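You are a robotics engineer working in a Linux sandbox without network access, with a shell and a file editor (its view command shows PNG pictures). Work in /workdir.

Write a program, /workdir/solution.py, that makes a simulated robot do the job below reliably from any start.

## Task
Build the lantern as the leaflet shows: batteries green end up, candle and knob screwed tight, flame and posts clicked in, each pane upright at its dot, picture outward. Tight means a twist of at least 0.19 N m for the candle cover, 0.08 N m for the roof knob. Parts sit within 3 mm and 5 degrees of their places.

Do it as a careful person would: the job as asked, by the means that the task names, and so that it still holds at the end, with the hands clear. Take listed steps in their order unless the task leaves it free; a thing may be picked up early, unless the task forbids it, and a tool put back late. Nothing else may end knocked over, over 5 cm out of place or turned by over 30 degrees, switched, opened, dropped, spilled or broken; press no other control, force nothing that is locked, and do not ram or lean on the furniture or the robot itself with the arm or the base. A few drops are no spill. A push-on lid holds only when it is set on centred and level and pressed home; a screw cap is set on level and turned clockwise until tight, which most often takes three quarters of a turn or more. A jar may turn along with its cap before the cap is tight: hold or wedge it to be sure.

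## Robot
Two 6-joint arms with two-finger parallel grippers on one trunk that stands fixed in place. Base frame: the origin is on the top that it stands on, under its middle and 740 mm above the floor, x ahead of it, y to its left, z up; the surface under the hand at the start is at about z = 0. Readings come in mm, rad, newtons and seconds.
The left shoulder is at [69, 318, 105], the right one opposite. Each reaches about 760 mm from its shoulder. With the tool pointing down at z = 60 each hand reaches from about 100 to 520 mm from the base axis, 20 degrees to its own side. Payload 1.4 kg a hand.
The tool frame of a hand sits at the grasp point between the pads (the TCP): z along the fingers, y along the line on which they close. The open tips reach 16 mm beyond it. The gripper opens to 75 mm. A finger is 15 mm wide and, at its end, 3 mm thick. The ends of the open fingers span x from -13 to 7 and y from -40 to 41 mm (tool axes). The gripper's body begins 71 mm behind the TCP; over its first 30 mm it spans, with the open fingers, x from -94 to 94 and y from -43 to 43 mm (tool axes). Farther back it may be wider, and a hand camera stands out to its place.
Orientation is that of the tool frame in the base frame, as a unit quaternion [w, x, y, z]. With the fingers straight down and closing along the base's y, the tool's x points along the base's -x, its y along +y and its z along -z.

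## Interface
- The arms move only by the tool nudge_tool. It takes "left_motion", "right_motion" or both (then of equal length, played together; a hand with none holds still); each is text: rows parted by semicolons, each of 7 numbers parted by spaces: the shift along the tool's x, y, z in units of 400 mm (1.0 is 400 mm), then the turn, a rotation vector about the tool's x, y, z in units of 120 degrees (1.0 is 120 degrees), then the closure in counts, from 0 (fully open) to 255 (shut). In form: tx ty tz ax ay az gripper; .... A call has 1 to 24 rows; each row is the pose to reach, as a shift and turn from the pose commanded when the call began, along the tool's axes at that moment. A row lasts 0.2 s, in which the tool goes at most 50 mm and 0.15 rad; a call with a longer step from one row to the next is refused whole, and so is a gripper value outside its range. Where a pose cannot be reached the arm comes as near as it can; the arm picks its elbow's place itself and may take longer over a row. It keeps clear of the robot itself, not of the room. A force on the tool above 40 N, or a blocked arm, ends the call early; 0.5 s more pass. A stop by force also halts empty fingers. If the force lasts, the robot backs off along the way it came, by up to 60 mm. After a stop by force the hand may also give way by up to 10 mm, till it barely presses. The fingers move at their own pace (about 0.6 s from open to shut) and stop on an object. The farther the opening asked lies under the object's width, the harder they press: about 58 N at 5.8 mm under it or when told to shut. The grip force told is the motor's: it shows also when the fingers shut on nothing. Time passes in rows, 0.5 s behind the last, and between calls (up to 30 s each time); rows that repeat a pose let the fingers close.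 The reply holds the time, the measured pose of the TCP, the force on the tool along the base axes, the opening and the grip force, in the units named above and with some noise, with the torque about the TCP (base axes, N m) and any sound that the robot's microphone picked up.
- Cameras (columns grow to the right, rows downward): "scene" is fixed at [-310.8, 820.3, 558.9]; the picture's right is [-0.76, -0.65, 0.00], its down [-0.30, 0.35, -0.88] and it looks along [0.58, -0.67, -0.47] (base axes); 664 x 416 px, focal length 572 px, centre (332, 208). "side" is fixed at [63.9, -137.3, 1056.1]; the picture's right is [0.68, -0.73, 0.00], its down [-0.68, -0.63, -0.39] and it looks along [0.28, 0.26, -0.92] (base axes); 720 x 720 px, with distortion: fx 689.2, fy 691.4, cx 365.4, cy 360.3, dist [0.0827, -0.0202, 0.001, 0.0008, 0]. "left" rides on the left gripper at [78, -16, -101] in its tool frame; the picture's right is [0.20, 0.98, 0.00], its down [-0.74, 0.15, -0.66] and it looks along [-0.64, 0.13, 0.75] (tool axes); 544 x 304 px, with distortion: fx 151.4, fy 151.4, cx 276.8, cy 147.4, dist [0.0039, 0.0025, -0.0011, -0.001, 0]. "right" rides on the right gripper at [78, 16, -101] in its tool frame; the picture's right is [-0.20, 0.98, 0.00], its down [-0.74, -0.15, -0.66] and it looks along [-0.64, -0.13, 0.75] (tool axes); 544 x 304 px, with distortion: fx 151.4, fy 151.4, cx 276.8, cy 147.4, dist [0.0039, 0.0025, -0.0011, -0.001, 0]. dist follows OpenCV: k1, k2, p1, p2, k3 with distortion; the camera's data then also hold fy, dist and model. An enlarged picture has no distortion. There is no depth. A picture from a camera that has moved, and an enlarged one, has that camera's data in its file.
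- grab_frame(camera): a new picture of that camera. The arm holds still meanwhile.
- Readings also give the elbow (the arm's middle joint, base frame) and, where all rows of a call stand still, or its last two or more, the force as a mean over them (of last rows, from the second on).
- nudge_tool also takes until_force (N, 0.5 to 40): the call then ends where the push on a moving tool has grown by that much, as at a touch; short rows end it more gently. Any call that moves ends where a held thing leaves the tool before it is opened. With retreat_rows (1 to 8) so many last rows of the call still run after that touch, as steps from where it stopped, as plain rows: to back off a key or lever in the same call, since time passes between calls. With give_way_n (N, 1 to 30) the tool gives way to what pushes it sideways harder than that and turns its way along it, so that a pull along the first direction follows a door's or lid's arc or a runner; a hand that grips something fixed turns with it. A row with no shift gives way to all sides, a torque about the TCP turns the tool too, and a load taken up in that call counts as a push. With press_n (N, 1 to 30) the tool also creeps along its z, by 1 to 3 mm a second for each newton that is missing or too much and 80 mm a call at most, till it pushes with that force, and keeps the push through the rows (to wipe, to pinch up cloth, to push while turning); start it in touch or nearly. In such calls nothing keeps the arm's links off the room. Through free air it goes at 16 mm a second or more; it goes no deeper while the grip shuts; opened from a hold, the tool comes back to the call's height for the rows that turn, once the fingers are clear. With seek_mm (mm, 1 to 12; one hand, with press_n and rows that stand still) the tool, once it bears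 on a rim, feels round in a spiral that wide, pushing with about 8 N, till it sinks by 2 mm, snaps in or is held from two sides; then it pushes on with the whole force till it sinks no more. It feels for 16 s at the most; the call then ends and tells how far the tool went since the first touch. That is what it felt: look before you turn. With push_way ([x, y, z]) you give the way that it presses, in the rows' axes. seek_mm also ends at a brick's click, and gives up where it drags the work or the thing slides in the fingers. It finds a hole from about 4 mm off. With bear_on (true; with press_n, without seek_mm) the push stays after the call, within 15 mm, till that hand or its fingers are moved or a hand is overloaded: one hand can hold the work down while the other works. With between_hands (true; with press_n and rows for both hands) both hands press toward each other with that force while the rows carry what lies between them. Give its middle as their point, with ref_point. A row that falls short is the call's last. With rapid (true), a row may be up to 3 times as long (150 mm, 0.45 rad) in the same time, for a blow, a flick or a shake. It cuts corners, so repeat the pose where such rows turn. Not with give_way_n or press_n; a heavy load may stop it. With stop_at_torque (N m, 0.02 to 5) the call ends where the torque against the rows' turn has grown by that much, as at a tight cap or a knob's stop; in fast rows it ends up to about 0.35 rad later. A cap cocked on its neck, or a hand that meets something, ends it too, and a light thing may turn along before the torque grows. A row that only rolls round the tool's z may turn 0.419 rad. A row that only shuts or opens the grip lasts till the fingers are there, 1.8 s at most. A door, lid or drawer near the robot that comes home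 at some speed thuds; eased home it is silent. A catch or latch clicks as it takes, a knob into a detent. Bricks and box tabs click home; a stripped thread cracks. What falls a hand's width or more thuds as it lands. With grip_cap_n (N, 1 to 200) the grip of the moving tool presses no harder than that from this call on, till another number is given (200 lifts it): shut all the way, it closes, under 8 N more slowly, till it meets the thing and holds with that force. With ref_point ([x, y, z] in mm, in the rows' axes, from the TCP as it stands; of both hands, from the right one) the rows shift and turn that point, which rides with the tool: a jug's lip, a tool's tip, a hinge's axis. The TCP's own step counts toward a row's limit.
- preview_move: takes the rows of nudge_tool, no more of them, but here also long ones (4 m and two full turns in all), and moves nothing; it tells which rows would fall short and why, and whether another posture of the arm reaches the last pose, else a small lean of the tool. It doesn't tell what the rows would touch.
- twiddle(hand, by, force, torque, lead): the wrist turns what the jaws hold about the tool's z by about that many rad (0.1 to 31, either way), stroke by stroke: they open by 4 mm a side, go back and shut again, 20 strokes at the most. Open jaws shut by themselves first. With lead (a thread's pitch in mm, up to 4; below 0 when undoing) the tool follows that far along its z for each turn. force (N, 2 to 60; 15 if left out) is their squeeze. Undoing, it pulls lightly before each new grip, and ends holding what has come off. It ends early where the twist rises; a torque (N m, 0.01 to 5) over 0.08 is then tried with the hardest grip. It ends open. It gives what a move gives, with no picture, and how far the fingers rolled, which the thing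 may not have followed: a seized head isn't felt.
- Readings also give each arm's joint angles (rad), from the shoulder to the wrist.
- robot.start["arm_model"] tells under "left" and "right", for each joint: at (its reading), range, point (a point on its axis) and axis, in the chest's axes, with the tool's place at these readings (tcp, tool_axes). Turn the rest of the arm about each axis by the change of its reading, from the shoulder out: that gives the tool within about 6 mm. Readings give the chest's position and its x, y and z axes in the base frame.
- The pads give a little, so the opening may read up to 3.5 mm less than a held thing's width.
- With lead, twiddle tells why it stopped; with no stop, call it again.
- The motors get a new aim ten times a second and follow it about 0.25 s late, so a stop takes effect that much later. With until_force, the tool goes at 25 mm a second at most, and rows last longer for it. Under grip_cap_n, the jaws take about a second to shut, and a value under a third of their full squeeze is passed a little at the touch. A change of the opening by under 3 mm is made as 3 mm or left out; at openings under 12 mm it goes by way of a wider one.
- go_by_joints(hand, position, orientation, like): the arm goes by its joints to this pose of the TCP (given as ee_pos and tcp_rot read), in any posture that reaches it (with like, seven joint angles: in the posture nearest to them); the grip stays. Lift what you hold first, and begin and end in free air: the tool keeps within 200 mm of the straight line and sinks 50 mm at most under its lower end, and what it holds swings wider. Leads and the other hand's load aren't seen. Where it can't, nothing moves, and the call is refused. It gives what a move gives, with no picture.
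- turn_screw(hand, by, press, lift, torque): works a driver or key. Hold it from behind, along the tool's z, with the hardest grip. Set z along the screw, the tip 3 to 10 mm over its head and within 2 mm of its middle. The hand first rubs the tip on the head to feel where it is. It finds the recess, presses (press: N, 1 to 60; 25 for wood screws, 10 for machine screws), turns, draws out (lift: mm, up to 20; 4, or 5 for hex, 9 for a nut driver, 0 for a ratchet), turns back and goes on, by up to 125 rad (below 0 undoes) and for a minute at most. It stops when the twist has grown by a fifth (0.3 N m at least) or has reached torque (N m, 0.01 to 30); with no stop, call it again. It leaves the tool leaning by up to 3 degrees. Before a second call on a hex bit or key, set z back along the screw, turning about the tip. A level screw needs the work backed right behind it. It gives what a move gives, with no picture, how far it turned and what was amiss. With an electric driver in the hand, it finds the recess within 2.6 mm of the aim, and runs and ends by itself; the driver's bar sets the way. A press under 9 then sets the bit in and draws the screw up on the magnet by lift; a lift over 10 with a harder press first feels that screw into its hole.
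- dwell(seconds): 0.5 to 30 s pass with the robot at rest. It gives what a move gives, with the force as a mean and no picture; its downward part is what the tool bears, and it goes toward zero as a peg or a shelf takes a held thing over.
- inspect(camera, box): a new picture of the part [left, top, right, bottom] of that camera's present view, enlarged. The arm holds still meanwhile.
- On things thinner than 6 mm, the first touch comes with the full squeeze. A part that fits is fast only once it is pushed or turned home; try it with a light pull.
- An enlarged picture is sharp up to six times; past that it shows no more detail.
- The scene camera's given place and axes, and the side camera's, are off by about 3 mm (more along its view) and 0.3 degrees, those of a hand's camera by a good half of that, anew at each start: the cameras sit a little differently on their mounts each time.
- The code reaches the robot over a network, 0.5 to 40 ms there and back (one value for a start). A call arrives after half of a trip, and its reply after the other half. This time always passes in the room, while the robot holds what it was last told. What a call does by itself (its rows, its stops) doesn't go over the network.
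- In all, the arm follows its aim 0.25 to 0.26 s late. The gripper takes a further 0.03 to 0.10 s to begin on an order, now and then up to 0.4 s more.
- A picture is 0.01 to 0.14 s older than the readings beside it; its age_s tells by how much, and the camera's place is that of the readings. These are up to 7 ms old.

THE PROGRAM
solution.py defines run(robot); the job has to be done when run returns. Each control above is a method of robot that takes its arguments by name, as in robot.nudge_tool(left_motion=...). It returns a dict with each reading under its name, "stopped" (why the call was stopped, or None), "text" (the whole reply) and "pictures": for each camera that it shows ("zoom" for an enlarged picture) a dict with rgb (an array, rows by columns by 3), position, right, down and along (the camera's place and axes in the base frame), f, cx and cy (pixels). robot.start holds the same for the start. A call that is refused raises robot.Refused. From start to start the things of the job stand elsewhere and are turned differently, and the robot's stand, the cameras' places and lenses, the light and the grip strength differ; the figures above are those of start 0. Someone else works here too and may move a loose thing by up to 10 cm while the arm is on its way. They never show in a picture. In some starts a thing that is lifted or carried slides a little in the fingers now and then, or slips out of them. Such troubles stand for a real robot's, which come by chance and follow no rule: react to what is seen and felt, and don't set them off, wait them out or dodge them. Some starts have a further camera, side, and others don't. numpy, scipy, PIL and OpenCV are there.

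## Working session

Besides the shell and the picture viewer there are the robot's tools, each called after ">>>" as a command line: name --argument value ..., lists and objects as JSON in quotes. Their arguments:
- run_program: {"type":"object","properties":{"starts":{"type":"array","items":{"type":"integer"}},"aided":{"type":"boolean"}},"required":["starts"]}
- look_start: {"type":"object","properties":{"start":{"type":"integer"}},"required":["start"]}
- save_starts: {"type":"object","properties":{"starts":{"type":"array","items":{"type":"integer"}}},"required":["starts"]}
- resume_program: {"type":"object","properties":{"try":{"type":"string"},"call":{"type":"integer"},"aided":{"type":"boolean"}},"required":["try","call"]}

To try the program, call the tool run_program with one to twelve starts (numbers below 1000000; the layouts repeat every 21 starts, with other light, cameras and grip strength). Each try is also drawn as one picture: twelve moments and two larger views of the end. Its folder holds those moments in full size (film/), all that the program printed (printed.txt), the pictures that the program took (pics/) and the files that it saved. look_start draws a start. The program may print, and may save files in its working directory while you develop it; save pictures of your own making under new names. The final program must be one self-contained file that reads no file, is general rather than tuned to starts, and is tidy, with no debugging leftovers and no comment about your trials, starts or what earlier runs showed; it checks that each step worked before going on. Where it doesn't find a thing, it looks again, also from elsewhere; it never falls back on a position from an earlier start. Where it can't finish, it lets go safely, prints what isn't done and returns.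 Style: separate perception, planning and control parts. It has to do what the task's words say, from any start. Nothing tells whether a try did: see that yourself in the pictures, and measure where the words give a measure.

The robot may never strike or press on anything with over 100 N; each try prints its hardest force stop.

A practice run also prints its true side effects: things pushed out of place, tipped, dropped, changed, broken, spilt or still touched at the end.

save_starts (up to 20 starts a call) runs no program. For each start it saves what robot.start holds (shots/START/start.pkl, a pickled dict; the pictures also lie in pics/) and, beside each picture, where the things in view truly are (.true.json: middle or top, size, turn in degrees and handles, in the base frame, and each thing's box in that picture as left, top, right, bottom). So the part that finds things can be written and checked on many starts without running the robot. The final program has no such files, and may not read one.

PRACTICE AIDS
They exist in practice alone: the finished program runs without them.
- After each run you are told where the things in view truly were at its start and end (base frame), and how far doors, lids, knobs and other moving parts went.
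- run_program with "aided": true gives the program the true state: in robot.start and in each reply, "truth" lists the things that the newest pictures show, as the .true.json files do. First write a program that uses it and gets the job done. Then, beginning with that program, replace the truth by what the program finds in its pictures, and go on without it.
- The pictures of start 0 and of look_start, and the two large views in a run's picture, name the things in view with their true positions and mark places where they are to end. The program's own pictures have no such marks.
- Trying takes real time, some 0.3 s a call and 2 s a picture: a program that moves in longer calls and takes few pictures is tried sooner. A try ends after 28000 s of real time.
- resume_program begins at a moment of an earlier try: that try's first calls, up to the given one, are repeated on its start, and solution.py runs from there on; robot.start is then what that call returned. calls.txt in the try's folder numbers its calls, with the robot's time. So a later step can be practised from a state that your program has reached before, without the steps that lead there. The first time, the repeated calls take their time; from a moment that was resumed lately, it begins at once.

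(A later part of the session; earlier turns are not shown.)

```bash
cd /workdir && cat src/e_fit.py src/f_belief.py
```

```text
# ============================================================================
# Perception: pictures, and fitting models to their edges
# ============================================================================

class View:
    """One picture, with its lens and the colour that the table top has in it."""

    def __init__(self, camera, picture, grey=None):
        self.camera = camera
        self.rgb = np.asarray(picture["rgb"]).astype(np.float32)
        self.height, self.width = self.rgb.shape[:2]
        axes = np.column_stack([picture["right"], picture["down"], picture["along"]]).astype(float)
        self.told = pose(Rotation.from_matrix(axes).as_matrix(), picture["position"])
        self.focal = vec(picture["f"], picture.get("fy", picture["f"]))
        self.centre = vec(picture["cx"] - 0.5, picture["cy"] - 0.5)
        self.dist = np.array(picture["dist"], float) if picture.get("dist") is not None else np.zeros(5)
        self.grey = np.log(np.median(self.rgb.reshape(-1, 3), axis=0) + 8) if grey is None else grey

    def project(self, points):
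        """Pixels of points in the camera's frame; points out of sight land far outside."""
        z = np.maximum(points[..., 2], 1e-6)
        x, y = points[..., 0] / z, points[..., 1] / z
        r2 = np.minimum(x * x + y * y, 6.0)
        k1, k2, p1, p2, k3 = self.dist
        wide = (x * x + y * y > 1.3 * ((self.width / self.focal[0]) ** 2 + (self.height / self.focal[1]) ** 2) / 4)
        gain = 1 + r2 * (k1 + r2 * (k2 + r2 * k3))
        u = np.where(wide, x, x * gain + 2 * p1 * x * y + p2 * (r2 + 2 * x * x))
        v = np.where(wide, y, y * gain + p1 * (r2 + 2 * y * y) + 2 * p2 * x * y)
        pixels = np.stack([u, v], -1) * self.focal + self.centre
        return np.where(points[..., 2:3] > 5, np.clip(pixels, -1e4, 1e4), -1e4)

    def rays(self, pixels):
        """Directions in the camera's frame that belong to pixels."""
        K = np.array([[self.focal[0], 0, self.centre[0]], [0, self.focal[1], self.centre[1]], [0, 0, 1]])
        flat = cv2.undistortPoints(np.array(pixels, float).reshape(-1, 1, 2), K, self.dist).reshape(-1, 2)
        return unit(np.column_stack([flat, np.ones(len(flat))]))

    def inside(self, pixels, margin=1):
        u, v = pixels[..., 0], pixels[..., 1]
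        return (u >= margin) & (v >= margin) & (u <= self.width - 1 - margin) & (v <= self.height - 1 - margin)

    def tones(self, rgb):
        """Brightness and hue against the table top, as the materials are listed."""
        L = np.log(np.maximum(rgb, 0) + 8) - self.grey.astype(np.float32)
        return np.stack([L.mean(-1), L[..., 0] - L[..., 1], L[..., 2] - L[..., 1]], -1)


def likeness(tones, material):
    """How well tones suit a material (an index, or an array of them), from 0 to 1."""
    d2 = (((tones - MATERIAL_MEAN[material]) / MATERIAL_SPREAD[material]) ** 2).sum(-1)
    return (1 + d2 / 6) ** -3


def sample(image, pixels):
    """The image's values at an array of pixels."""
    flat = np.asarray(pixels, np.float32).reshape(-1, 2)
    size = len(flat)
    padded = np.zeros((-(-max(size, 1) // 512) * 512, 2), np.float32)
    padded[:size] = flat
    values = cv2.remap(image, padded.reshape(-1, 512, 2), None, cv2.INTER_LINEAR, borderMode=cv2.BORDER_REPLICATE)
    return values.reshape((-1,) + image.shape[2:])[:size].reshape(np.shape(pixels)[:-1] + image.shape[2:])


def hidden(points, bodies, balls):
    """Which points, in the camera's frame, lie behind one of the bodies (pose, solids, skin) or balls."""
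    rays, (centres, radii) = unit(points), balls
    ahead = rays @ centres.T
    nearest = np.clip(ahead, 0, np.linalg.norm(points, axis=1)[:, None])
    covered = ((centres ** 2).sum(1) - 2 * nearest * ahead + nearest ** 2 < radii ** 2).any(1)
    for T, solids, skin in bodies:
        back = inverse(T)
        for solid in solids:
            centre = T[:3, :3] @ solid.centre + T[:3, 3]
            near = ~covered & (centre @ centre - np.maximum(rays @ centre, 0) ** 2 < (solid.radius + 2 * abs(skin)) ** 2)
            if near.any():
                covered[near] = solid.hides(back[:3, 3], apply(back, points[near]), skin)
    return covered


class Trace:
    """The edges of one shape that one picture should show, and the edges found beside them."""

    CHOICES = 4

    def __init__(self, view, shape, T, bodies, balls):
        self.view, self.T = view, T
        rows = shape.edges(inverse(T)[:3, 3])
        points = apply(T, rows[:, 0:3])
        pixels = view.project(points)
        run = view.project(points + 0.1 * rows[:, 3:6] @ T[:3, :3].T) - pixels
        inward = view.project(points + 0.1 * rows[:, 6:9] @ T[:3, :3].T) - pixels
        normal = unit(run) @ np.array([[0, 1.0], [-1, 0]])
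        normal *= -np.sign((normal * inward).sum(1))[:, None]
        keep = view.inside(pixels, 3) & (np.linalg.norm(run, axis=1) * points[:, 2] > 0.012 * view.focal[0])
        keep[keep] = ~hidden(points[keep], [(T, shape.solids, -0.35)] + bodies, balls)
        self.local, self.pixels, self.normal = rows[keep, 0:3], pixels[keep], normal[keep]
        self.inner, self.outer = rows[keep, 9].astype(int), rows[keep, 10].astype(int)
        self.count = int(keep.sum())
        self.scale = view.focal[0] / np.maximum(points[keep, 2], 1.0)

    def moved(self, T):
        """How far each edge moves across itself, in pixels, if the shape has this pose."""
        return ((self.view.project(apply(T, self.local)) - self.pixels) * self.normal).sum(1)

    def search(self, reach):
        """Finds the likeliest edges within this many pixels across each sample."""
        view = self.view
        step = max(1.0, reach / 28)
        half = int(reach / step) + 4
        offsets = np.arange(-half, half + 1) * step
        line = self.pixels[:, None] + offsets[None, :, None] * self.normal[:, None]
        side = (self.normal @ np.array([[0, 1.0], [-1, 0]]))[:, None] * 1.2 * step
        image = view.rgb if step < 1.5 else cv2.GaussianBlur(view.rgb, (0, 0), 0.45 * step)
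        rgb = (sample(image, line) + sample(image, line + side) + sample(image, line - side)) / 3
        slope = np.linalg.norm(rgb[:, 2:] - rgb[:, :-2], axis=-1)
        before = view.tones((rgb[:, 1:-5] + rgb[:, 0:-6]) / 2)
        after = view.tones((rgb[:, 5:-1] + rgb[:, 6:]) / 2)
        low, mid, high = slope[:, 1:-3], slope[:, 2:-2], slope[:, 3:-1]
        contrast = np.linalg.norm((before - after) * vec(1.0, 1.8, 1.5), axis=-1)
        inner, outer = self.inner[:, None], self.outer[:, None]
        suits = likeness(before, inner) * (0.25 + 0.75 * likeness(after, outer))
        suits *= 1 - 0.6 * likeness(after, inner) / (likeness(after, inner) + likeness(before, inner) + 1e-6)
        merit = (mid >= low) * (mid > high) * suits * contrast ** 2 / (contrast ** 2 + 0.03) * mid / (mid + 6)
        merit *= view.inside(line[:, 3:-3], 1)
        best = np.argsort(-merit, axis=1)[:, :self.CHOICES]
        low, mid, high = (np.take_along_axis(a, best, 1) for a in (low, mid, high))
        fraction = np.clip(0.5 * (low - high) / np.minimum(low - 2 * mid + high, -1e-6), -0.5, 0.5)
        self.found = offsets[3:-3][best] + fraction * step
        self.merit = np.take_along_axis(merit, best, 1)
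        self.step = step


class Fit:
    """Fits standardised unknowns, which start at zero with unit spread, to the edges in pictures.

    places(x) gives, for each sight (view, shape), the shape's pose in the camera's frame;
    screens(x) gives, for each sight, the bodies and the balls that may hide it.
    """

    STRAY = 0.06

    def __init__(self, sights, places, screens, size):
        self.sights, self.places, self.screens = sights, places, screens
        self.x, self.cov = np.zeros(size), np.eye(size)
        rng = np.random.default_rng(1)
        for stage in range(5):
            if not self._trace():
                break
            spread = np.sqrt(((self.J @ self.cov) * self.J).sum(1))
            reach = float(np.clip(2.8 * np.percentile(spread, 85), 5, 110))
            self._search(reach)
            last = reach <= 5
            starts = np.zeros((1, size))
            if not last:
                draws = rng.standard_normal((60 if stage else 160, size)) @ np.linalg.cholesky(self.cov).T
                starts = np.vstack([starts, draws * rng.uniform(0.4, 1.5, (len(draws), 1))])
            self._settle(starts, max(reach / 7, 1.2), max(reach / 30, 0.7), last)
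            if last and stage:
                break
        self._judge()

    def _trace(self):
        places, screens = self.places(self.x), self.screens(self.x)
        self.traces = [Trace(view, shape, T, *hide) for (view, shape), T, hide in zip(self.sights, places, screens)]
        self.live = [k for k, t in enumerate(self.traces) if t.count >= 3]
        if not self.live:
            return False
        columns = []
        for axis in np.eye(len(self.x)):
            moved = self.places(self.x + 1e-3 * axis)
            columns.append(np.concatenate([self.traces[k].moved(moved[k]) for k in self.live]) * 1e3)
        self.J = np.column_stack(columns)
        return True

    def _search(self, reach):
        traces = [self.traces[k] for k in self.live]
        for trace in traces:
            trace.search(reach)
        self.found = np.vstack([t.found for t in traces])
        self.merit = np.vstack([t.merit for t in traces])
        self.noise = np.concatenate([np.hypot(1.2 * t.step, 0.45 * t.scale) for t in traces])

    def _shares(self, moves, width):
        miss = self.found[None] - moves[:, :, None]
        weight = self.merit * np.exp(-0.5 * np.minimum((miss / width) ** 2, 60))
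        total = weight.sum(-1) + self.STRAY
        return weight / total[..., None], total

    def _settle(self, steps, wide, narrow, last):
        J, eye = self.J, np.eye(len(self.x))
        for k, width in enumerate(np.geomspace(wide, narrow, 8)):
            shares, total = self._shares(steps @ J.T, width)
            if k in (2, 5, 7):
                merit = np.log(total).sum(1) * 0.25 - 0.5 * ((steps + self.x) ** 2).sum(1)
                keep = np.argsort(-merit)[:{2: 30, 5: 6, 7: 1}[k]]
                steps, shares = steps[keep], shares[keep]
            trust = 1 / np.maximum(self.noise, 1.5 * width) ** 2
            weights = shares.sum(-1) * trust
            H = (J.T[None] * weights[:, None, :]) @ J + eye
            pull = ((shares * self.found).sum(-1) * trust) @ J - self.x
            steps = np.linalg.solve(H, pull[..., None])[..., 0]
        self.x = self.x + steps[0]
        self.info = H[0]
        self.cov = np.linalg.inv(H[0] if last else (H[0] - eye) / 3 + eye)
        self.moves = J @ steps[0]

    def _judge(self):
        """For each sight: how many samples it has, and the share of them that met an edge."""
        self.counts = [t.count for t in self.traces]
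        self.support = [0.0] * len(self.traces)
        at = 0
        for k in self.live:
            t = self.traces[k]
            miss = np.abs(t.found - self.moves[at:at + t.count, None])
            t.met = ((miss < np.maximum(1.2, 0.4 * t.scale)[:, None]) & (t.merit > self.STRAY)).any(1)
            self.support[k] = float(t.met.mean())
            at += t.count



# ============================================================================
# Perception: the belief about arms, cameras and things
# ============================================================================

class Thing:
    """Something with an uncertain pose on its parent: a hand, another thing, or the table (None)."""

    def __init__(self, kind, local, parent=None):
        self.kind, self.local, self.parent = kind, local, parent
        self.slot = None


def spreads(sideways=0.0, upward=0.0, tilt=0.0, yaw=0.0):
    return vec(sideways, sideways, upward, tilt, tilt, yaw)


class Belief:
    """One Kalman filter over the poses of all things and cameras, and the errors of the joints.

    A joint's error is the sum of: an offset, a bend under weight, play taken up by weight, play
    taken up by the last motion, and two leftovers that fade as the joint moves far or a little.
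    """

    JOINT_SPREADS = np.array([[0.045] * 6, [0, 0.002, 0.002, 0.01, 0.01, 0], [0, 0.004, 0.004, 0.004, 0.003, 0.002],
                              [0.001] + [0.0007] * 5, [0.0035] * 6, [0.0013] + [0.0008] * 5])
    PLAY = vec(0.0023, 0.0005, 0.0005, 0.0005, 0.0006, 0.0005)
    FADES = {4: 0.4, 5: 0.005}

    def __init__(self, start):
        self.x, self.P = np.zeros(0), np.zeros((0, 0))
        self.things, self.cameras, self.feet, self.fingers, self.joint_slots = [], {}, {}, {}, {}
        self.q, self.opening, self.lash, self.features = {}, {}, {}, {}
        for hand in HANDS:
            self.feet[hand] = self._enter(Thing(None, arm_foot(hand)), vec(7, 7, 5, 0.015, 0.015, 0.002))
            self.joint_slots[hand] = self._grow(self.JOINT_SPREADS.ravel())
            self.x[self.joint_slots[hand]][18:24] = -self.PLAY
            self.fingers[hand] = {side: self._enter(Thing(FINGER_KINDS[side], shift(), hand), spreads(0.15, 0.15, 0.002, 0.002))
                                  for side in (-1, 1)}
            self.q[hand], self.lash[hand] = joints_of(hand, start), np.zeros(6)
        self.read(start)
        for name, picture in start["pictures"].items():
            told = View(name, picture).told
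            if name in HANDS:
                camera = Thing(None, inverse(tool_pose(arm_foot(name), self.q[name])) @ told, name)
                self.cameras[name] = self._enter(camera, vec(2, 2, 2.5, 0.005, 0.005, 0.005))
            else:
                self.cameras[name] = self._enter(Thing(None, told), vec(3, 3, 5, 0.005, 0.005, 0.005))

    def _grow(self, spread):
        slot = slice(len(self.x), len(self.x) + len(spread))
        self.x = np.concatenate([self.x, np.zeros(len(spread))])
        self.P = np.pad(self.P, (0, len(spread)))
        self.P[slot, slot] = np.diag(np.square(spread))
        return slot

    def _enter(self, thing, spread):
        thing.slot = self._grow(spread)
        return thing

    def add(self, kind, T, spread, parent=None):
        thing = self._enter(Thing(kind, T), np.zeros(6))
        self.things.append(thing)
        self.put(thing, T, spread, parent)
        return thing

    def read(self, reading, approach=None):
        """Takes in the arms' readings; approach holds, by hand, the posture that the arm last came from."""
        for hand in HANDS:
            for q in ([approach[hand]] if approach and hand in approach else []) + [joints_of(hand, reading)]:
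                self._turn_joints(hand, q)
            self.features[hand] = self._features(hand, self.q[hand])
            self.opening[hand] = float(reading[hand + "_width"])
            for side, finger in self.fingers[hand].items():
                finger.local = shift(0, side * self.opening[hand] / 2, 0)

    def _turn_joints(self, hand, q):
        travel = q - self.q[hand]
        self.q[hand], self.lash[hand] = q, self._lash(hand, q)
        for row, fade in self.FADES.items():
            at = self.joint_slots[hand].start + 6 * row + np.arange(6)
            kept = np.exp(-(np.abs(travel) + min(np.abs(travel).max(), 0.004)) / fade)
            self.x[at] *= kept
            self.P[at] *= kept[:, None]
            self.P[:, at] *= kept
            self.P[at, at] += (1 - kept ** 2) * self.JOINT_SPREADS[row] ** 2

    def _lash(self, hand, q):
        """To which side each joint's play is taken up after a move to this read posture, from -1 to 1."""
        play = np.maximum(-self.x[self.joint_slots[hand]][18:24], 0.001)
        return np.clip(self.lash[hand] + (q - self.q[hand]) / play, -1, 1)

    def _features(self, hand, q, kept=(1.0, 1.0)):
        torque = joint_screws(arm_foot(hand), q)[1]
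        terms = np.ones(6), torque, np.tanh(torque / 0.05), self._lash(hand, q), np.ones(6) * kept[0], np.ones(6) * kept[1]
        return np.hstack([np.diag(term) for term in terms])

    def joint_error(self, hand, q=None):
        """True less read angles: now, or as expected in another read posture."""
        features = self.features[hand]
        if q is not None:
            features = self._features(hand, q, [np.exp(-np.abs(q - self.q[hand]) / fade) for fade in self.FADES.values()])
        return features @ self.x[self.joint_slots[hand]]

    def posture(self, hand):
        return self.q[hand] + self.joint_error(hand)

    def reading_for(self, hand, posture):
        """The reading at which the arm will truly have this posture."""
        q = posture - self.joint_error(hand)
        for _ in range(4):
            q = posture - self.joint_error(hand, q)
        return q

    def frame(self, node, x=None):
        """The pose of a thing or of a hand's tool in the base frame, for this state."""
        x = self.x if x is None else x
        if node is None:
            return np.eye(4)
        if node in HANDS:
            return tool_pose(self.frame(self.feet[node], x), self.q[node] + self.features[node] @ x[self.joint_slots[node]])
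        return self.frame(node.parent, x) @ node.local @ nudge_of(x[node.slot])

    def foot(self, hand):
        return self.frame(self.feet[hand])

    def held(self, hand):
        return next((thing for thing in self.things if thing.parent == hand), None)

    def _slope(self, node):
        """How the node's frame moves with the state, as twists in the base frame."""
        if node is None:
            return np.zeros((6, len(self.x)))
        if node in HANDS:
            J = self._slope(self.feet[node])
            J[:, self.joint_slots[node]] = joint_screws(self.foot(node), self.posture(node))[0] @ self.features[node]
        else:
            J = self._slope(node.parent)
            J[:, node.slot] = adjoint(self.frame(node))
        return J

    def slope(self, node, other, at):
        """How the node moves against the other with the state, as twists in the frame at."""
        return adjoint(inverse(at)) @ (self._slope(node) - self._slope(other))

    def doubt(self, node, other, point):
        """The spread of a point of the node against the other, along the base axes and about them."""
        G = self.slope(node, other, shift(*point))
        return np.sqrt(np.maximum(np.diag(G @ self.P @ G.T), 0))

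    def put(self, thing, T, spread, parent=None, axes=None):
        """Forgets where a thing was; it is now at T, with this spread along the given axes."""
        thing.parent, thing.local = parent, inverse(self.frame(parent)) @ T
        self.x[thing.slot], self.P[thing.slot], self.P[:, thing.slot] = 0, 0, 0
        self.loosen(thing, spread, axes)

    def loosen(self, thing, spread, axes=None):
        """Allows for a thing having moved by this much, along the base axes or along and about given ones."""
        T = self.frame(thing)
        A = adjoint(inverse(T) @ (pose(None, T[:3, 3]) if axes is None else axes)) * spread
        self.P[thing.slot, thing.slot] += A @ A.T

    def hand_over(self, thing, parent):
        """Lets a thing ride on another parent from where it is."""
        T = self.frame(thing)
        F = np.eye(len(self.x))
        F[thing.slot] = self.slope(thing, parent, T)
        self.P = F @ self.P @ F.T
        thing.parent, thing.local, self.x[thing.slot] = parent, inverse(self.frame(parent)) @ T, 0

    def pin(self, thing, other, T, spread):
        """Takes in that a thing is at T against the other, with this spread (infinite where unknown)."""
        known = np.isfinite(spread)
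        here = self.frame(thing)
        at = pose(T[:3, :3], here[:3, 3])
        miss = np.concatenate([T[:3, :3].T @ (T[:3, 3] - here[:3, 3]), -rotvec_of(inverse(T) @ here)])
        G = self.slope(thing, other, at)[known]
        K = np.linalg.solve(G @ self.P @ G.T + np.diag(spread[known] ** 2), G @ self.P).T
        self.correct(K @ miss[known], K @ G @ self.P)

    def correct(self, change, gain):
        self.x = self.x + change
        self.P = self.P - (gain + gain.T) / 2
        for thing in self.things:
            thing.local, self.x[thing.slot] = thing.local @ nudge_of(self.x[thing.slot]), 0

    def balls(self, hand):
        """The balls that fill an arm as it stands."""
        centres, radii = arm_balls(self.foot(hand), self.posture(hand)[None], hand_balls(hand, self.opening[hand]))
        return centres[0], radii
```

```bash
cd /workdir && cat src/g_eyes.py src/i_plan.py
```

```text
# ============================================================================
# Perception: looking at things
# ============================================================================

class Eyes:
    """Takes pictures and corrects the belief by them."""

    ENOUGH = 0.42
    BLUR = vec(0.08, 0.08, 0.08, 0.0015, 0.0015, 0.0015)

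    def __init__(self, robot, belief):
        self.robot, self.belief = robot, belief
        self.lenses = {name: View(name, picture) for name, picture in robot.start["pictures"].items()}

    def eye(self, camera):
        return self.belief.frame(self.belief.cameras[camera])

    def whole(self, camera):
        return View(camera, self.robot.grab_frame(camera=camera)["pictures"][camera], self.lenses[camera].grey)

    def part(self, camera, box):
        reply = self.robot.inspect(camera=camera, box=[int(round(v)) for v in box])
        return View(camera, reply["pictures"]["zoom"], self.lenses[camera].grey)

    def close_up(self, camera, points, margin):
        """An enlarged picture of these points and so many mm around them; None if they are out of view."""
        lens, local = self.lenses[camera], apply(inverse(self.eye(camera)), points)
        pixels = lens.project(local)
        seen = lens.inside(pixels, 4)
        if not seen.any():
            return None
        size = vec(lens.width, lens.height)
        border = margin * lens.focal[0] / local[seen, 2].min()
        low, high = pixels[seen].min(0) - border, pixels[seen].max(0) + border
        half = size / 2 * np.clip(((high - low) / size).max(), 1 / 6, 1)
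        middle = np.clip((low + high) / 2, half, size - half)
        return self.part(camera, np.concatenate([middle - half, middle + half]))

    def screens(self, camera, x=None):
        """What may hide something from a camera: bodies in its frame, and the arms' balls."""
        belief = self.belief
        back = inverse(belief.frame(belief.cameras[camera], x))
        things = belief.things + [finger for hand in HANDS for finger in belief.fingers[hand].values()]
        bodies = {thing: (back @ belief.frame(thing, x), thing.kind.shape.solids, thing.kind.skin) for thing in things}
        bodies.update({hand: (back @ belief.frame(hand, x), PALM, 2.0) for hand in HANDS})
        centres, radii = (np.concatenate(a) for a in zip(*([b[-COARSE_BALLS:] for b in belief.balls(hand)] for hand in HANDS)))
        centres = apply(back, centres)
        outside = np.linalg.norm(centres, axis=1) > radii + 3
        return bodies, (centres[outside], radii[outside])

    def sees(self, camera, points, but=()):
        """Which of these points a camera has in view."""
        local = apply(inverse(self.eye(camera)), points)
        bodies, balls = self.screens(camera)
        covered = hidden(local, [body for thing, body in bodies.items() if thing not in but], balls)
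        return self.lenses[camera].inside(self.lenses[camera].project(local), 4) & ~covered

    def study(self, view, things, commit=True):
        """Corrects the belief by a picture. Tells for each thing in view the share of its edges that were found."""
        shares, things = {}, list(things)
        if view is None:
            return shares
        while things:
            fit, K = self.fit(view, things)
            seen = {t: share for t, share, count in zip(things, fit.support, fit.counts) if count >= 8}
            shares.update(seen)
            if not seen:
                break
            worst = min(seen, key=seen.get)
            if seen[worst] >= self.ENOUGH:
                if commit:
                    self.belief.correct(K @ fit.x, K @ (np.eye(len(fit.x)) - fit.cov) @ K.T)
                break
            things = [t for t in seen if t is not worst]
        return shares

    def fit(self, view, things):
        """Fits things to a picture. Gives the fit, and how the state follows from its unknowns."""
        belief, camera = self.belief, self.belief.cameras[view.camera]
        middles = [shift(*t.kind.middle) for t in things]
        weight = np.tile(vec(1, 1, 1, 50, 50, 50), len(things))
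        G = np.vstack([belief.slope(t, camera, belief.frame(t) @ M) for t, M in zip(things, middles)]) * weight[:, None]
        blur = (np.tile(self.BLUR, len(things)) * weight) ** 2
        values, vectors = np.linalg.eigh(G @ belief.P @ G.T + np.diag(blur))
        standard = vectors / np.sqrt(values)
        K, B = belief.P @ G.T @ standard, (blur / weight)[:, None] * standard

        def places(u):
            x = belief.x + K @ u
            back = inverse(belief.frame(camera, x))
            return [back @ belief.frame(t, x) @ M @ nudge_of(b) @ inverse(M) for t, M, b in zip(things, middles, (B @ u).reshape(-1, 6))]

        def screens(u):
            bodies, balls = self.screens(view.camera, x=belief.x + K @ u)
            return [([body for other, body in bodies.items() if other is not t], balls) for t in things]

        return Fit([(view, t.kind.shape) for t in things], places, screens, len(values)), K

    def look(self, cameras, things, points, margin=14):
        """Studies a close-up of these points from each camera that has them in view; tells the best shares."""
        best = {}
        for camera in cameras:
            if camera in self.lenses and self.sees(camera, points, but=things).any():
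                for thing, share in self.study(self.close_up(camera, points, margin), things).items():
                    best[thing] = max(best.get(thing, 0), share)
        return best


# ============================================================================
# Planning: room to move, routes, grips and viewpoints
# ============================================================================

FIXTURES = [Solid(np.vstack([ring(56, 0), ring(56, 75)])), Solid(np.vstack([ring(36, 0), ring(36, 900)])),
            Solid(box_corners((705, 900), (-1200, 1200), (0, 900)))]
REST = vec(0.0, -0.75, 1.75, 1.1, 0.0, 0.0)


class Room:
    """The obstacles for one arm, as now believed, with the hand at some opening and perhaps carrying something."""

    FAR = 45.0

    def __init__(self, belief, hand, opening=None, load=None, ignore=(), other=None, extra=()):
        """load is (kind, pose in the tool's frame); other holds postures of the other arm (default: as it stands)."""
        self.foot = belief.foot(hand)
        self.error = belief.joint_error(hand)
        held = belief.held(hand)
        if load is None and held is not None and held not in ignore:
            load = held.kind, held.local
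        self.tool_balls = self.filled(hand, belief.opening[hand] if opening is None else opening, load)
        bodies = [(np.eye(4), solid) for solid in FIXTURES] + list(extra)
        for thing in belief.things:
            if thing not in ignore and thing.parent not in HANDS:
                bodies += [(belief.frame(thing), solid) for solid in thing.kind.shape.solids]
        self.bodies = []
        for T, solid in bodies:
            corners = apply(T, solid.corners)
            self.bodies.append((solid.planes @ inverse(T), corners.min(0), corners.max(0)))
        mate = OTHER[hand]
        other = belief.posture(mate)[None] if other is None else np.reshape(other, (-1, 6))
        carried = belief.held(mate)
        balls = self.filled(mate, belief.opening[mate], carried and (carried.kind, carried.local))
        centres, radii = arm_balls(belief.foot(mate), other, balls)
        self.mate = centres.reshape(-1, 3), np.tile(radii, len(other))
        if len(other):
            self.mate = self.coarse(*self.mate)

    @staticmethod
    def filled(hand, opening, load):
        balls = hand_balls(hand, opening)
        if load:
            points = apply(load[1], load[0].points)
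            balls = np.vstack([np.column_stack([points, np.ones(len(points))]), balls])
        return balls

    @staticmethod
    def coarse(centres, radii):
        """Fewer, larger balls in place of the small ones."""
        small = radii < 14
        cells = np.unique(np.round(centres[small] / 24), axis=0) * 24
        return np.vstack([cells, centres[~small]]), np.concatenate([np.full(len(cells), 20.0), radii[~small]])

    def slack(self, Q):
        """How far postures stay inside the joints' ranges."""
        read = Q - self.error
        return np.nan_to_num(np.minimum(read - JOINT_LOW, JOINT_HIGH - read).min(-1), nan=-9.0)

    def clearance(self, Q):
        """For a stack of postures: the least distance to anything, up to FAR."""
        centres, radii = arm_balls(self.foot, np.reshape(Q, (-1, 6)), self.tool_balls)
        fixed = len(LINK_BALLS[0]) + 1
        own = len(LINK_BALLS[0]) + len(LINK_BALLS[1])
        tool = len(self.tool_balls)
        gaps = np.linalg.norm(centres[:, :tool, None] - centres[:, None, -own:], axis=-1) - radii[:tool, None] - radii[-own:]
        least = gaps.min((1, 2)) + 4
        points, radii = centres[:, :-fixed].reshape(-1, 3), np.tile(radii[:-fixed], len(centres))
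        gaps = np.minimum(points[:, 2] - radii, self.FAR)
        reach = radii + self.FAR
        top, bottom = points + reach[:, None], points - reach[:, None]
        extent = bottom.min(0), top.max(0)
        for planes, low, high in self.bodies:
            if (extent[0] < high).all() and (extent[1] > low).all():
                near = np.flatnonzero((bottom[:, 2] < high[2]) & (bottom[:, 0] < high[0]) & (top[:, 0] > low[0]))
                near = near[(bottom[near, 1] < high[1]) & (top[near, 1] > low[1])]
                if len(near):
                    gaps[near] = np.minimum(gaps[near], (points[near] @ planes[:, :3].T + planes[:, 3]).max(1) - radii[near])
        others, sizes = self.mate
        near = ((others + sizes[:, None] > extent[0]) & (others - sizes[:, None] < extent[1])).all(1)
        if near.any():
            gaps = np.minimum(gaps, (cdist(points, others[near]) - sizes[near]).min(1) - radii - 10)
        gaps = gaps.reshape(len(centres), -1)
        gaps[:, fixed - own:] *= 3
        return np.minimum(least, gaps.min(1))


TRAVEL = vec(380, 380, 330, 230, 170, 110)


def travel(a, b):
    """About how far the hand goes between postures."""
    return np.linalg.norm((a - b) * TRAVEL, axis=-1)


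def route(room, start, goal, margin=26.0):
    """Postures from start to goal whose straight joins keep clear; None if there are none."""
    ends = np.array([start, goal])
    tight = room.clearance(ends)

    def clear(Q):
        need = np.minimum(margin, (np.minimum(0.7 * tight, tight) - 1 + 0.16 * travel(Q[:, None], ends)).min(1))
        return room.clearance(Q) >= need

    def joined(a, b):
        Q = np.linspace(a, b, int(travel(a, b) / 14) + 3)[1:-1]
        return clear(Q[len(Q) // 8::4]).all() and clear(Q).all()

    if joined(start, goal):
        return ends
    rng = np.random.default_rng(0)
    lifts = [vec(0, -up, -bend, 0.6 * bend, 0, 0) for up in (0.12, 0.25, 0.45, 0.7) for bend in (-0.5 * up, 0, 0.7 * up)]
    nodes = [q + lift for q in (start, goal, (start + goal) / 2) for lift in lifts]
    nodes += [np.concatenate([q[:1], REST[1:4], q[4:]]) for q in ends]
    for spread in (0.0, 0.15, 0.35, 0.7):
        drawn = [nodes[k] + spread * rng.standard_normal(6) for k in rng.integers(len(nodes), size=50 if spread else 0)]
        drawn += [q + 0.4 * spread * rng.standard_normal(6) for q in ends for _ in range(12 if spread else 0)]
        Q = np.clip(nodes + drawn, JOINT_LOW + room.error + 0.03, JOINT_HIGH + room.error - 0.03)
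        Q = np.vstack([ends, Q[clear(Q)]])
        cost, known = travel(Q[:, None], Q) + 40, set()
        for _ in range(260):
            distance, before = dijkstra(cost, indices=0, return_predecessors=True)
            if not np.isfinite(distance[1]):
                break
            path = [1]
            while path[0]:
                path.insert(0, before[path[0]])
            steps = [step for step in zip(path, path[1:]) if step not in known]
            if not steps:
                return Q[path]
            if joined(*Q[list(steps[0])]):
                known.add(steps[0])
            else:
                cost[steps[0]] = cost[steps[0][::-1]] = 0
    return None


def grip_pose(point, bite, tilt):
    """The tool's pose in a part's frame; a positive tilt takes the camera's side down."""
    return shift(*point) @ turn_y(-tilt) @ DOWNWARD @ shift(*-pad_point(bite))


def grips_of(kind):
    """All grips of a kind, as poses of the tool in its frame, leaving out those that its symmetry gives."""
    sides = (0, math.pi) if kind.folds == 1 else (0,)
    return [turn_z(side) @ grip_pose(point, bite, tilt * DEG) for side in sides for point, bite in kind.holds for tilt in kind.tilts]


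def likenesses(kind):
    """The turns about its z that leave a kind alike."""
    count = kind.folds or 24
    return turns(2, np.arange(count) * 2 * math.pi / count)


def levelled(kind, T):
    """The same pose, but with a lying round thing rolled so that its y is level."""
    return along(T[:3, 2], T[:3, 3], UP) if kind.folds == 0 and tilt_of(T) > 0.7 else T


def rate(room, tools, lift, least=1.5):
    """The cost of working at each tool pose and of coming straight down on it from so high; and the postures."""
    tools = np.reshape(tools, (-1, 4, 4))
    stack = np.array([postures(room.foot, shift(0, 0, z) @ tools) for z in (0, lift / 2, lift)])
    slack = room.slack(stack).min(0)
    cost = np.full(len(tools), np.inf)
    able = np.flatnonzero((slack > 0.05) & (stack[:, :, 2].min(0) > 0.5))
    if len(able):
        Q = stack[0, able]
        gap = room.clearance(Q)
        gap[gap > least] = np.minimum(gap[gap > least], room.clearance(stack[2, able[gap > least]])) if (gap > least).any() else 0
        comfort = 3 * np.maximum(1 - slack[able] / 0.25, 0) ** 2 + 0.25 * Q[:, 4] ** 2 + 0.08 * Q[:, 5] ** 2
        comfort += 1.5 * np.maximum(1.1 - Q[:, 2], 0) ** 2 + 3 * np.maximum(1 - (gap - least) / 9, 0) ** 2
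        cost[able] = np.where(gap > least, comfort, np.inf)
    return cost, stack[0]


VIEW_POSTURES = np.random.default_rng(2).uniform((-1.9, -1.1, 0.6, -1.35, -1.25, -1.8), (1.9, 1.3, 2.7, 1.35, 1.25, 1.8), (70000, 6))


def viewpoint(eyes, hand, points, wish, room, screens=((), ()), ignore=(), margin=30.0):
    """A posture from which a hand's camera sees the points; wish(offsets of the eye) gives the cost of each place.

    screens holds further balls that block the view.
    """
    belief, lens = eyes.belief, eyes.lenses[hand]
    now = belief.posture(hand)
    Q = np.vstack([now, VIEW_POSTURES])
    mount = inverse(belief.frame(hand)) @ eyes.eye(hand)
    cameras = link_frames(room.foot, Q)[-1] @ mount
    middle = np.mean(points, axis=0)
    local = np.einsum("nji,nj->ni", cameras[:, :3, :3], middle - cameras[:, :3, 3])
    cost = wish(cameras[:, :3, 3] - middle) + travel(Q, now) / 900 + 0.8 * (1 - unit(local)[:, 2]) + 0.25
    cost[0] -= 0.45
    order = np.flatnonzero(lens.inside(lens.project(local), 35))
    order = order[np.argsort(cost[order])[:900]]
    own = [(inverse(mount) @ shift(0, side * FULL_OPENING / 2, 0), FINGER_KINDS[side].shape.solids, 9.0) for side in (-1, 1)]
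    nothing = np.zeros((0, 3)), np.zeros(0)
    order = order[~hidden(local[order], own + [(inverse(mount), PALM, 12.0)], nothing)]
    things = [(belief.frame(t), t.kind.shape.solids) for t in belief.things if t.parent not in HANDS and t not in ignore]
    for point in points:
        bodies = [(shift(*-point) @ T, solids, 1.0) for T, solids in things]
        balls = np.reshape(screens[0], (-1, 3)) - point, np.asarray(screens[1], float)
        cost[order] += 3.0 / len(points) * hidden(cameras[order, :3, 3] - point, bodies, balls)
    order = order[np.argsort(cost[order])]
    for at in range(0, len(order), 60):
        batch = order[at:at + 60]
        free = room.clearance(Q[batch]) >= margin
        if free.any():
            return Q[batch[free][0]]
    return None


class Seat:
    """Where a part belongs: its pose on a parent, and how far above that pose it comes free."""

    def __init__(self, parent, local, depth):
        self.parent, self.local, self.depth = parent, local, depth

    def root(self):
        thing = self.parent
        while thing.parent is not None:
            thing = thing.parent
        return thing

    def around(self, belief):
        """The things to look at for finding the seat."""
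        return list({self.parent: 0, self.root(): 0})


def open_for(kind):
    return min(kind.width + 18, FULL_OPENING)


def release_for(kind):
    return min(kind.width + 9, FULL_OPENING)


def lift_for(thing):
    """How far a thing is lifted straight up from where it stands."""
    return 45.0


def pick_costs(belief, hand, thing):
    """For each grip of a thing: the least cost of taking it so, and that grip as the thing now stands."""
    T = belief.frame(thing)
    level, ways = levelled(thing.kind, T), likenesses(thing.kind)
    tools = level @ (ways if level is T else ways[::len(ways) // 2])[:, None] @ np.array(grips_of(thing.kind))
    room = Room(belief, hand, open_for(thing.kind), other=REST)
    cost = rate(room, tools, lift_for(thing))[0].reshape(tools.shape[:2])
    return cost.min(0), inverse(T) @ tools[cost.argmin(0), np.arange(cost.shape[1])]


def place_costs(room, kind, grips, place, depth):
    """For each grip: the least cost of setting the thing down at a place, and the place as best turned."""
    places = place @ likenesses(kind)
    cost = rate(room, places[:, None] @ np.array(grips), depth + 16)[0].reshape(len(places), -1)
    return cost.min(0), places[cost.argmin(0)]


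def plan_transfer(belief, thing, place, depth):
    """The best way to bring a thing to a place in one grip: cost, hand and grip."""
    kind, plans = thing.kind, []
    for hand in HANDS:
        cost, grips = pick_costs(belief, hand, thing)
        if np.isfinite(cost).any():
            room = Room(belief, hand, release_for(kind), ignore=[thing], other=REST)
            cost = cost + place_costs(room, kind, grips_of(kind), place, depth)[0]
        plans.append((cost.min(), hand, grips[cost.argmin()]))
    return min(plans, key=lambda plan: plan[0])
```

```bash
cd /workdir && cat src/j_control.py src/k_skills.py
```

```text
# ============================================================================
# Control: moving the arms
# ============================================================================

class Trouble(Exception):
    """A step did not go as it should."""


def quaternion_of(T):
    x, y, z, w = Rotation.from_matrix(T[:3, :3]).as_quat()
    return [w, x, y, z]


class Arms:
    """Sends motions, given in true poses and postures, and keeps the belief's readings up to date."""

    def __init__(self, robot, belief):
        self.robot, self.belief = robot, belief
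        self.reply = robot.start
        self.aim = {hand: belief.q[hand].copy() for hand in HANDS}
        self.closure = {hand: 0 for hand in HANDS}
        self.adrift = {hand: True for hand in HANDS}

    def _take(self, reply, approach=None):
        self.reply = reply
        self.belief.read(reply, approach)
        return reply

    def play(self, hand, aims, closure=None, **options):
        """Plays rows of read postures. Tells why it stopped early, or None."""
        closures = np.broadcast_to(self.closure[hand] if closure is None else closure, len(aims))
        for at in range(0, len(aims), 24):
            chunk = np.array(aims[at:at + 24])
            back = inverse(tool_pose(arm_foot(hand), self.aim[hand]))
            rows = ["%.6f %.6f %.6f %.6f %.6f %.6f %d" % (*twist_of(back @ T) / np.repeat([400, 120 * DEG], 3), c)
                    for T, c in zip(link_frames(arm_foot(hand), chunk)[-1], closures[at:at + 24])]
            reply = self.robot.nudge_tool(**{hand + "_motion": "; ".join(rows)}, **options)
            trail = np.vstack([self.belief.q[hand], chunk])
            apart = np.abs(trail - chunk[-1]) > 0.012
            last = len(trail) - 1 - np.argmax(apart[::-1], axis=0)
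            came = np.where(apart.any(0), trail[last, np.arange(6)], self.belief.q[hand])
            self._take(reply, None if reply["stopped"] else {hand: came})
            self.closure[hand], self.aim[hand] = int(closures[at:at + 24][-1]), chunk[-1]
            stopped = reply["stopped"] or ("out of reach" if "out of reach" in reply["text"] else None)
            if stopped:
                self.aim[hand], self.adrift[hand] = self.belief.q[hand].copy(), True
                return stopped
        return None

    def anchor(self, hand):
        """Makes the commanded pose known again, in free air, after the robot has changed it by itself."""
        if self.adrift[hand]:
            q = np.clip(self.belief.q[hand], JOINT_LOW + 0.02, JOINT_HIGH - 0.02)
            T = tool_pose(arm_foot(hand), q)
            try:
                self._take(self.robot.go_by_joints(hand=hand, position=T[:3, 3].tolist(), orientation=quaternion_of(T)))
            except self.robot.Refused:
                pass
            self.aim[hand], self.adrift[hand] = q, False

    def paced(self, hand, path, pace=1.0):
        """Rows along straight joins of read postures, easing in and out and slowing at corners."""
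        rows = []
        for a, b in zip(path, path[1:]):
            tools = link_frames(arm_foot(hand), np.linspace(a, b, 9))[-1]
            need = max(max(d / 44, turn / 0.135) for d, turn in (gap_between(A, B) for A, B in zip(tools, tools[1:]))) * 8
            need = max(need, np.abs(b - a).max() / 0.17) / pace
            speeds = np.ones(1) if need < 0.5 else np.concatenate([[0.55], np.ones(max(math.ceil(need - 0.95), 0)), [0.4]])
            rows += [a + share * (b - a) for share in np.cumsum(speeds) / speeds.sum()]
        return rows

    def follow(self, hand, path, closure=None, pace=1.0):
        """Goes from where the arm is through these true postures."""
        aims = [self.aim[hand]] + [self.belief.reading_for(hand, q) for q in path]
        stopped = self.play(hand, self.paced(hand, aims, pace), closure)
        if stopped:
            raise Trouble(f"the {hand} arm was stopped on its way: {stopped}")

    def go(self, hand, goal, opening=None, margin=26.0, room=None):
        """Goes round all obstacles to a true posture."""
        belief = self.belief
        if opening is None and travel(belief.posture(hand), goal) < 1:
            return
        widest = max(belief.opening[hand], opening or 0)
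        for share in (1.0, 0.6, 0.3):
            path = route(room or Room(belief, hand, widest), belief.posture(hand), goal, margin * share)
            if path is not None:
                self.anchor(hand)
                return self.follow(hand, path[1:], None if opening is None else closure_for(opening), 0.5 + share / 2)
        raise Trouble(f"no free way for the {hand} arm")

    def aims_for(self, hand, tools):
        Q = postures(self.belief.foot(hand), np.array(tools))
        if np.isnan(Q).any():
            raise Trouble(f"out of the {hand} arm's reach")
        return np.array([self.belief.reading_for(hand, q) for q in Q])

    def line(self, hand, goal, step=14.0, keep=0.0, closure=None, **options):
        """Moves the tool straight to a true pose; the command keeps that share of its present lead over the arm."""
        here = self.belief.frame(hand)
        distance, angle = gap_between(here, goal)
        count = max(1, math.ceil(max(distance / step, angle / 0.1)))
        shares = np.arange(1, count + 1) / count
        aims = self.aims_for(hand, [blend(here, goal, share) for share in shares])
        lead = self.aim[hand] - self.belief.q[hand]
        return self.play(hand, aims + lead * (1 - (1 - keep) * shares[:, None]), closure, **options)

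    def bend(self, hand, posture, point, newtons, twist=0.0):
        """How far the command has to lead the soft joints to push down at a point, and to twist clockwise about it."""
        screws, force = joint_screws(self.belief.foot(hand), posture)[0], -newtons * UP
        return screws.T @ np.concatenate([force, np.cross(point, force) - 1000 * twist * UP]) / 1000 / JOINT_STIFFNESS

    def press(self, hand, point, newtons, twist=0.0):
        """Pushes down at a point, and twists about it, from where the arm is."""
        rest = self.belief.q[hand].copy()
        lead = self.bend(hand, self.belief.posture(hand), point, newtons, twist)
        shares = np.linspace(0, 1, int(max(np.abs(lead).max() / 0.05, newtons / 4)) + 2)[1:]
        return self.play(hand, [rest + share * lead for share in shares] + [rest + lead])

    def relax(self, hand):
        """Takes the command back to where the arm is."""
        self.play(hand, self.paced(hand, [self.aim[hand], self.belief.q[hand].copy()], 0.6))

    def set_opening(self, hand, opening, **options):
        self.play(hand, [self.aim[hand]], closure_for(opening), **options)

    def wait(self, seconds):
        return self._take(self.robot.dwell(seconds=seconds))


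def closure_for(opening):
    return int(round(255 * (1 - np.clip(opening / FULL_OPENING, 0, 1))))


# ============================================================================
# Control: handling parts
# ============================================================================

def squeezed(T, tool, grip):
    """Where a thing at T ends when the fingers of this tool close on it."""
    across = tool[:3, 1]
    T = about(tool[:3, 3], turn_onto(T[:3, :3] @ grip[:3, 1], across)) @ T
    return shift(*across * ((tool[:3, 3] - apply(T, grip[:3, 3])) @ across)) @ T


class Worker:
    """Takes, carries and seats parts, looking before and after each move."""

    def __init__(self, belief, eyes, arms):
        self.belief, self.eyes, self.arms = belief, eyes, arms

    def outline(self, thing):
        return apply(self.belief.frame(thing), thing.kind.corners)

    def reach(self, hand, tool, opening=None):
        """Takes a hand to a pose, sending the other one away if it is in the way."""
        belief, mate = self.belief, OTHER[hand]
        goal = postures(belief.foot(hand), tool)[0]
        if np.isnan(goal).any():
            raise Trouble(f"out of the {hand} arm's reach")
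        if travel(belief.posture(mate), REST) > 60:
            self.arms.go(mate, REST)
        self.arms.go(hand, goal, opening)

    def watch(self, hand, point, things):
        """Brings the other hand's camera to look at a point from the side."""
        belief, mate = self.belief, OTHER[hand]
        own = unit((self.eyes.eye(hand)[:3, 3] - point)[:2])

        def wish(offsets):
            distance = np.linalg.norm(offsets, axis=1)
            return ((distance - 190) / 110) ** 2 + ((offsets[:, 2] / distance - 0.45) / 0.3) ** 2 + 1.5 * (unit(offsets[:, :2]) @ own) ** 2

        goal = viewpoint(self.eyes, mate, [point], wish, Room(belief, mate), belief.balls(hand), things, 35.0)
        if goal is not None:
            self.arms.go(mate, goal)

    def pick(self, thing, hand, grip):
        belief, eyes, arms, kind = self.belief, self.eyes, self.arms, thing.kind

        def tool(height):
            return shift(0, 0, height) @ belief.frame(thing) @ grip

        self.reach(hand, tool(45), open_for(kind))
        for height in (16, 0):
            eyes.look([hand], [thing], self.outline(thing))
            arms.line(hand, tool(height))
        eyes.look([hand], [thing], self.outline(thing))
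        arms.set_opening(hand, 0)
        belief.put(thing, squeezed(belief.frame(thing), belief.frame(hand), grip), vec(0.7, 0.15, 0.7, 0.01, 0.03, 0.01), hand,
                   belief.frame(hand) @ shift(0, 0, 6))
        arms.line(hand, shift(0, 0, lift_for(thing)) @ belief.frame(hand))
        eyes.look([hand], [thing], self.outline(thing))

    def study_joint(self, cameras, thing, seat):
        """Looks at a held part together with what it goes into."""
        mouth = self.belief.frame(seat.parent) @ seat.local @ shift(0, 0, seat.depth)
        points = np.vstack([self.outline(thing), apply(mouth, ring(max(thing.kind.radius, 30), 0))])
        return self.eyes.look(cameras, [thing] + seat.around(self.belief), points, 10)

    def offset(self, thing, seat):
        """How far a part is from its seat: sideways at its worst corner, and in height."""
        kind = thing.kind
        T = inverse(self.belief.frame(seat.parent) @ seat.local) @ self.belief.frame(thing)
        feet = kind.corners[::2] if kind.folds else vec(0, 0, kind.low[2])[None]
        moves = apply(T, feet) - feet
        return float(np.linalg.norm(moves[:, :2], axis=1).max()), float(moves[:, 2].mean())

    def tool_for(self, thing, seat, height):
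        return self.belief.frame(seat.parent) @ seat.local @ shift(0, 0, height) @ inverse(thing.local)

    def touched(self, thing, seat):
        """Allows for a part and the lantern having shifted in a contact."""
        self.belief.loosen(seat.root(), spreads(0.7, 0, 0, 0.01))
        if thing.parent in HANDS:
            self.belief.loosen(thing, vec(0.4, 0.2, 0.4, 0.01, 0.02, 0.005), self.belief.frame(thing.parent) @ shift(0, 0, 6))

    def approach(self, thing, seat):
        """Brings a held part over its seat, with the other hand watching. Gives the seat as best turned."""
        belief, hand, kind = self.belief, thing.parent, thing.kind
        room = Room(belief, hand, release_for(kind), ignore=[thing], other=REST)
        place = belief.frame(seat.parent) @ seat.local
        cost, places = place_costs(room, kind, [inverse(thing.local)], place, seat.depth)
        seat = Seat(seat.parent, inverse(belief.frame(seat.parent)) @ places[0], seat.depth)
        self.reach(hand, self.tool_for(thing, seat, seat.depth + 16))
        self.study_joint([hand], thing, seat)
        self.watch(hand, apply(place, (0, 0, seat.depth + kind.low[2])), [thing, seat.parent])
        self.study_joint([OTHER[hand], "scene"], thing, seat)
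        return seat

    def enter(self, thing, seat):
        """Feels a held part into the mouth of its seat, lifting and aiming anew when it lands on the rim."""
        arms, hand = self.arms, thing.parent
        for attempt in range(10):
            arms.line(hand, self.tool_for(thing, seat, seat.depth + 6))
            if attempt % 2 == 0:
                self.study_joint([hand, OTHER[hand]], thing, seat)
            for _ in range(4):
                arms.line(hand, self.tool_for(thing, seat, seat.depth + 2.5), keep=0.75)
                trace("aim", self.offset(thing, seat))
                if self.offset(thing, seat)[0] < 0.7:
                    break
            arms.line(hand, self.tool_for(thing, seat, seat.depth - 7), step=3, keep=0.75)
            trace("down", self.offset(thing, seat))
            self.touched(thing, seat)
            if self.offset(thing, seat)[1] < seat.depth - 3.2:
                return True
        return False

    def arc(self, hand, centre, angle, room):
        """Tool poses round an upright axis, as far toward this angle as the arm has room."""
        steps = np.arange(1, int(abs(angle) / 0.1) + 1) * math.copysign(0.1, angle)
        tools = shift(*centre) @ turns(2, steps) @ shift(*-centre) @ self.belief.frame(hand)
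        Q = postures(room.foot, tools)
        able = (room.slack(Q) > 0.07) & (Q[:, 2] > 0.5) & (room.clearance(np.nan_to_num(Q)) > 2)
        return tools[:np.argmin(np.append(able, False))]

    def swing(self, hand, tools, centre, newtons=0.0, **options):
        """Follows tool poses while pushing down at a point."""
        arms = self.arms
        aims = arms.aims_for(hand, tools)
        aims += [arms.bend(hand, q, centre, newtons) for q in postures(self.belief.foot(hand), tools)]
        return arms.play(hand, aims, **options)
```

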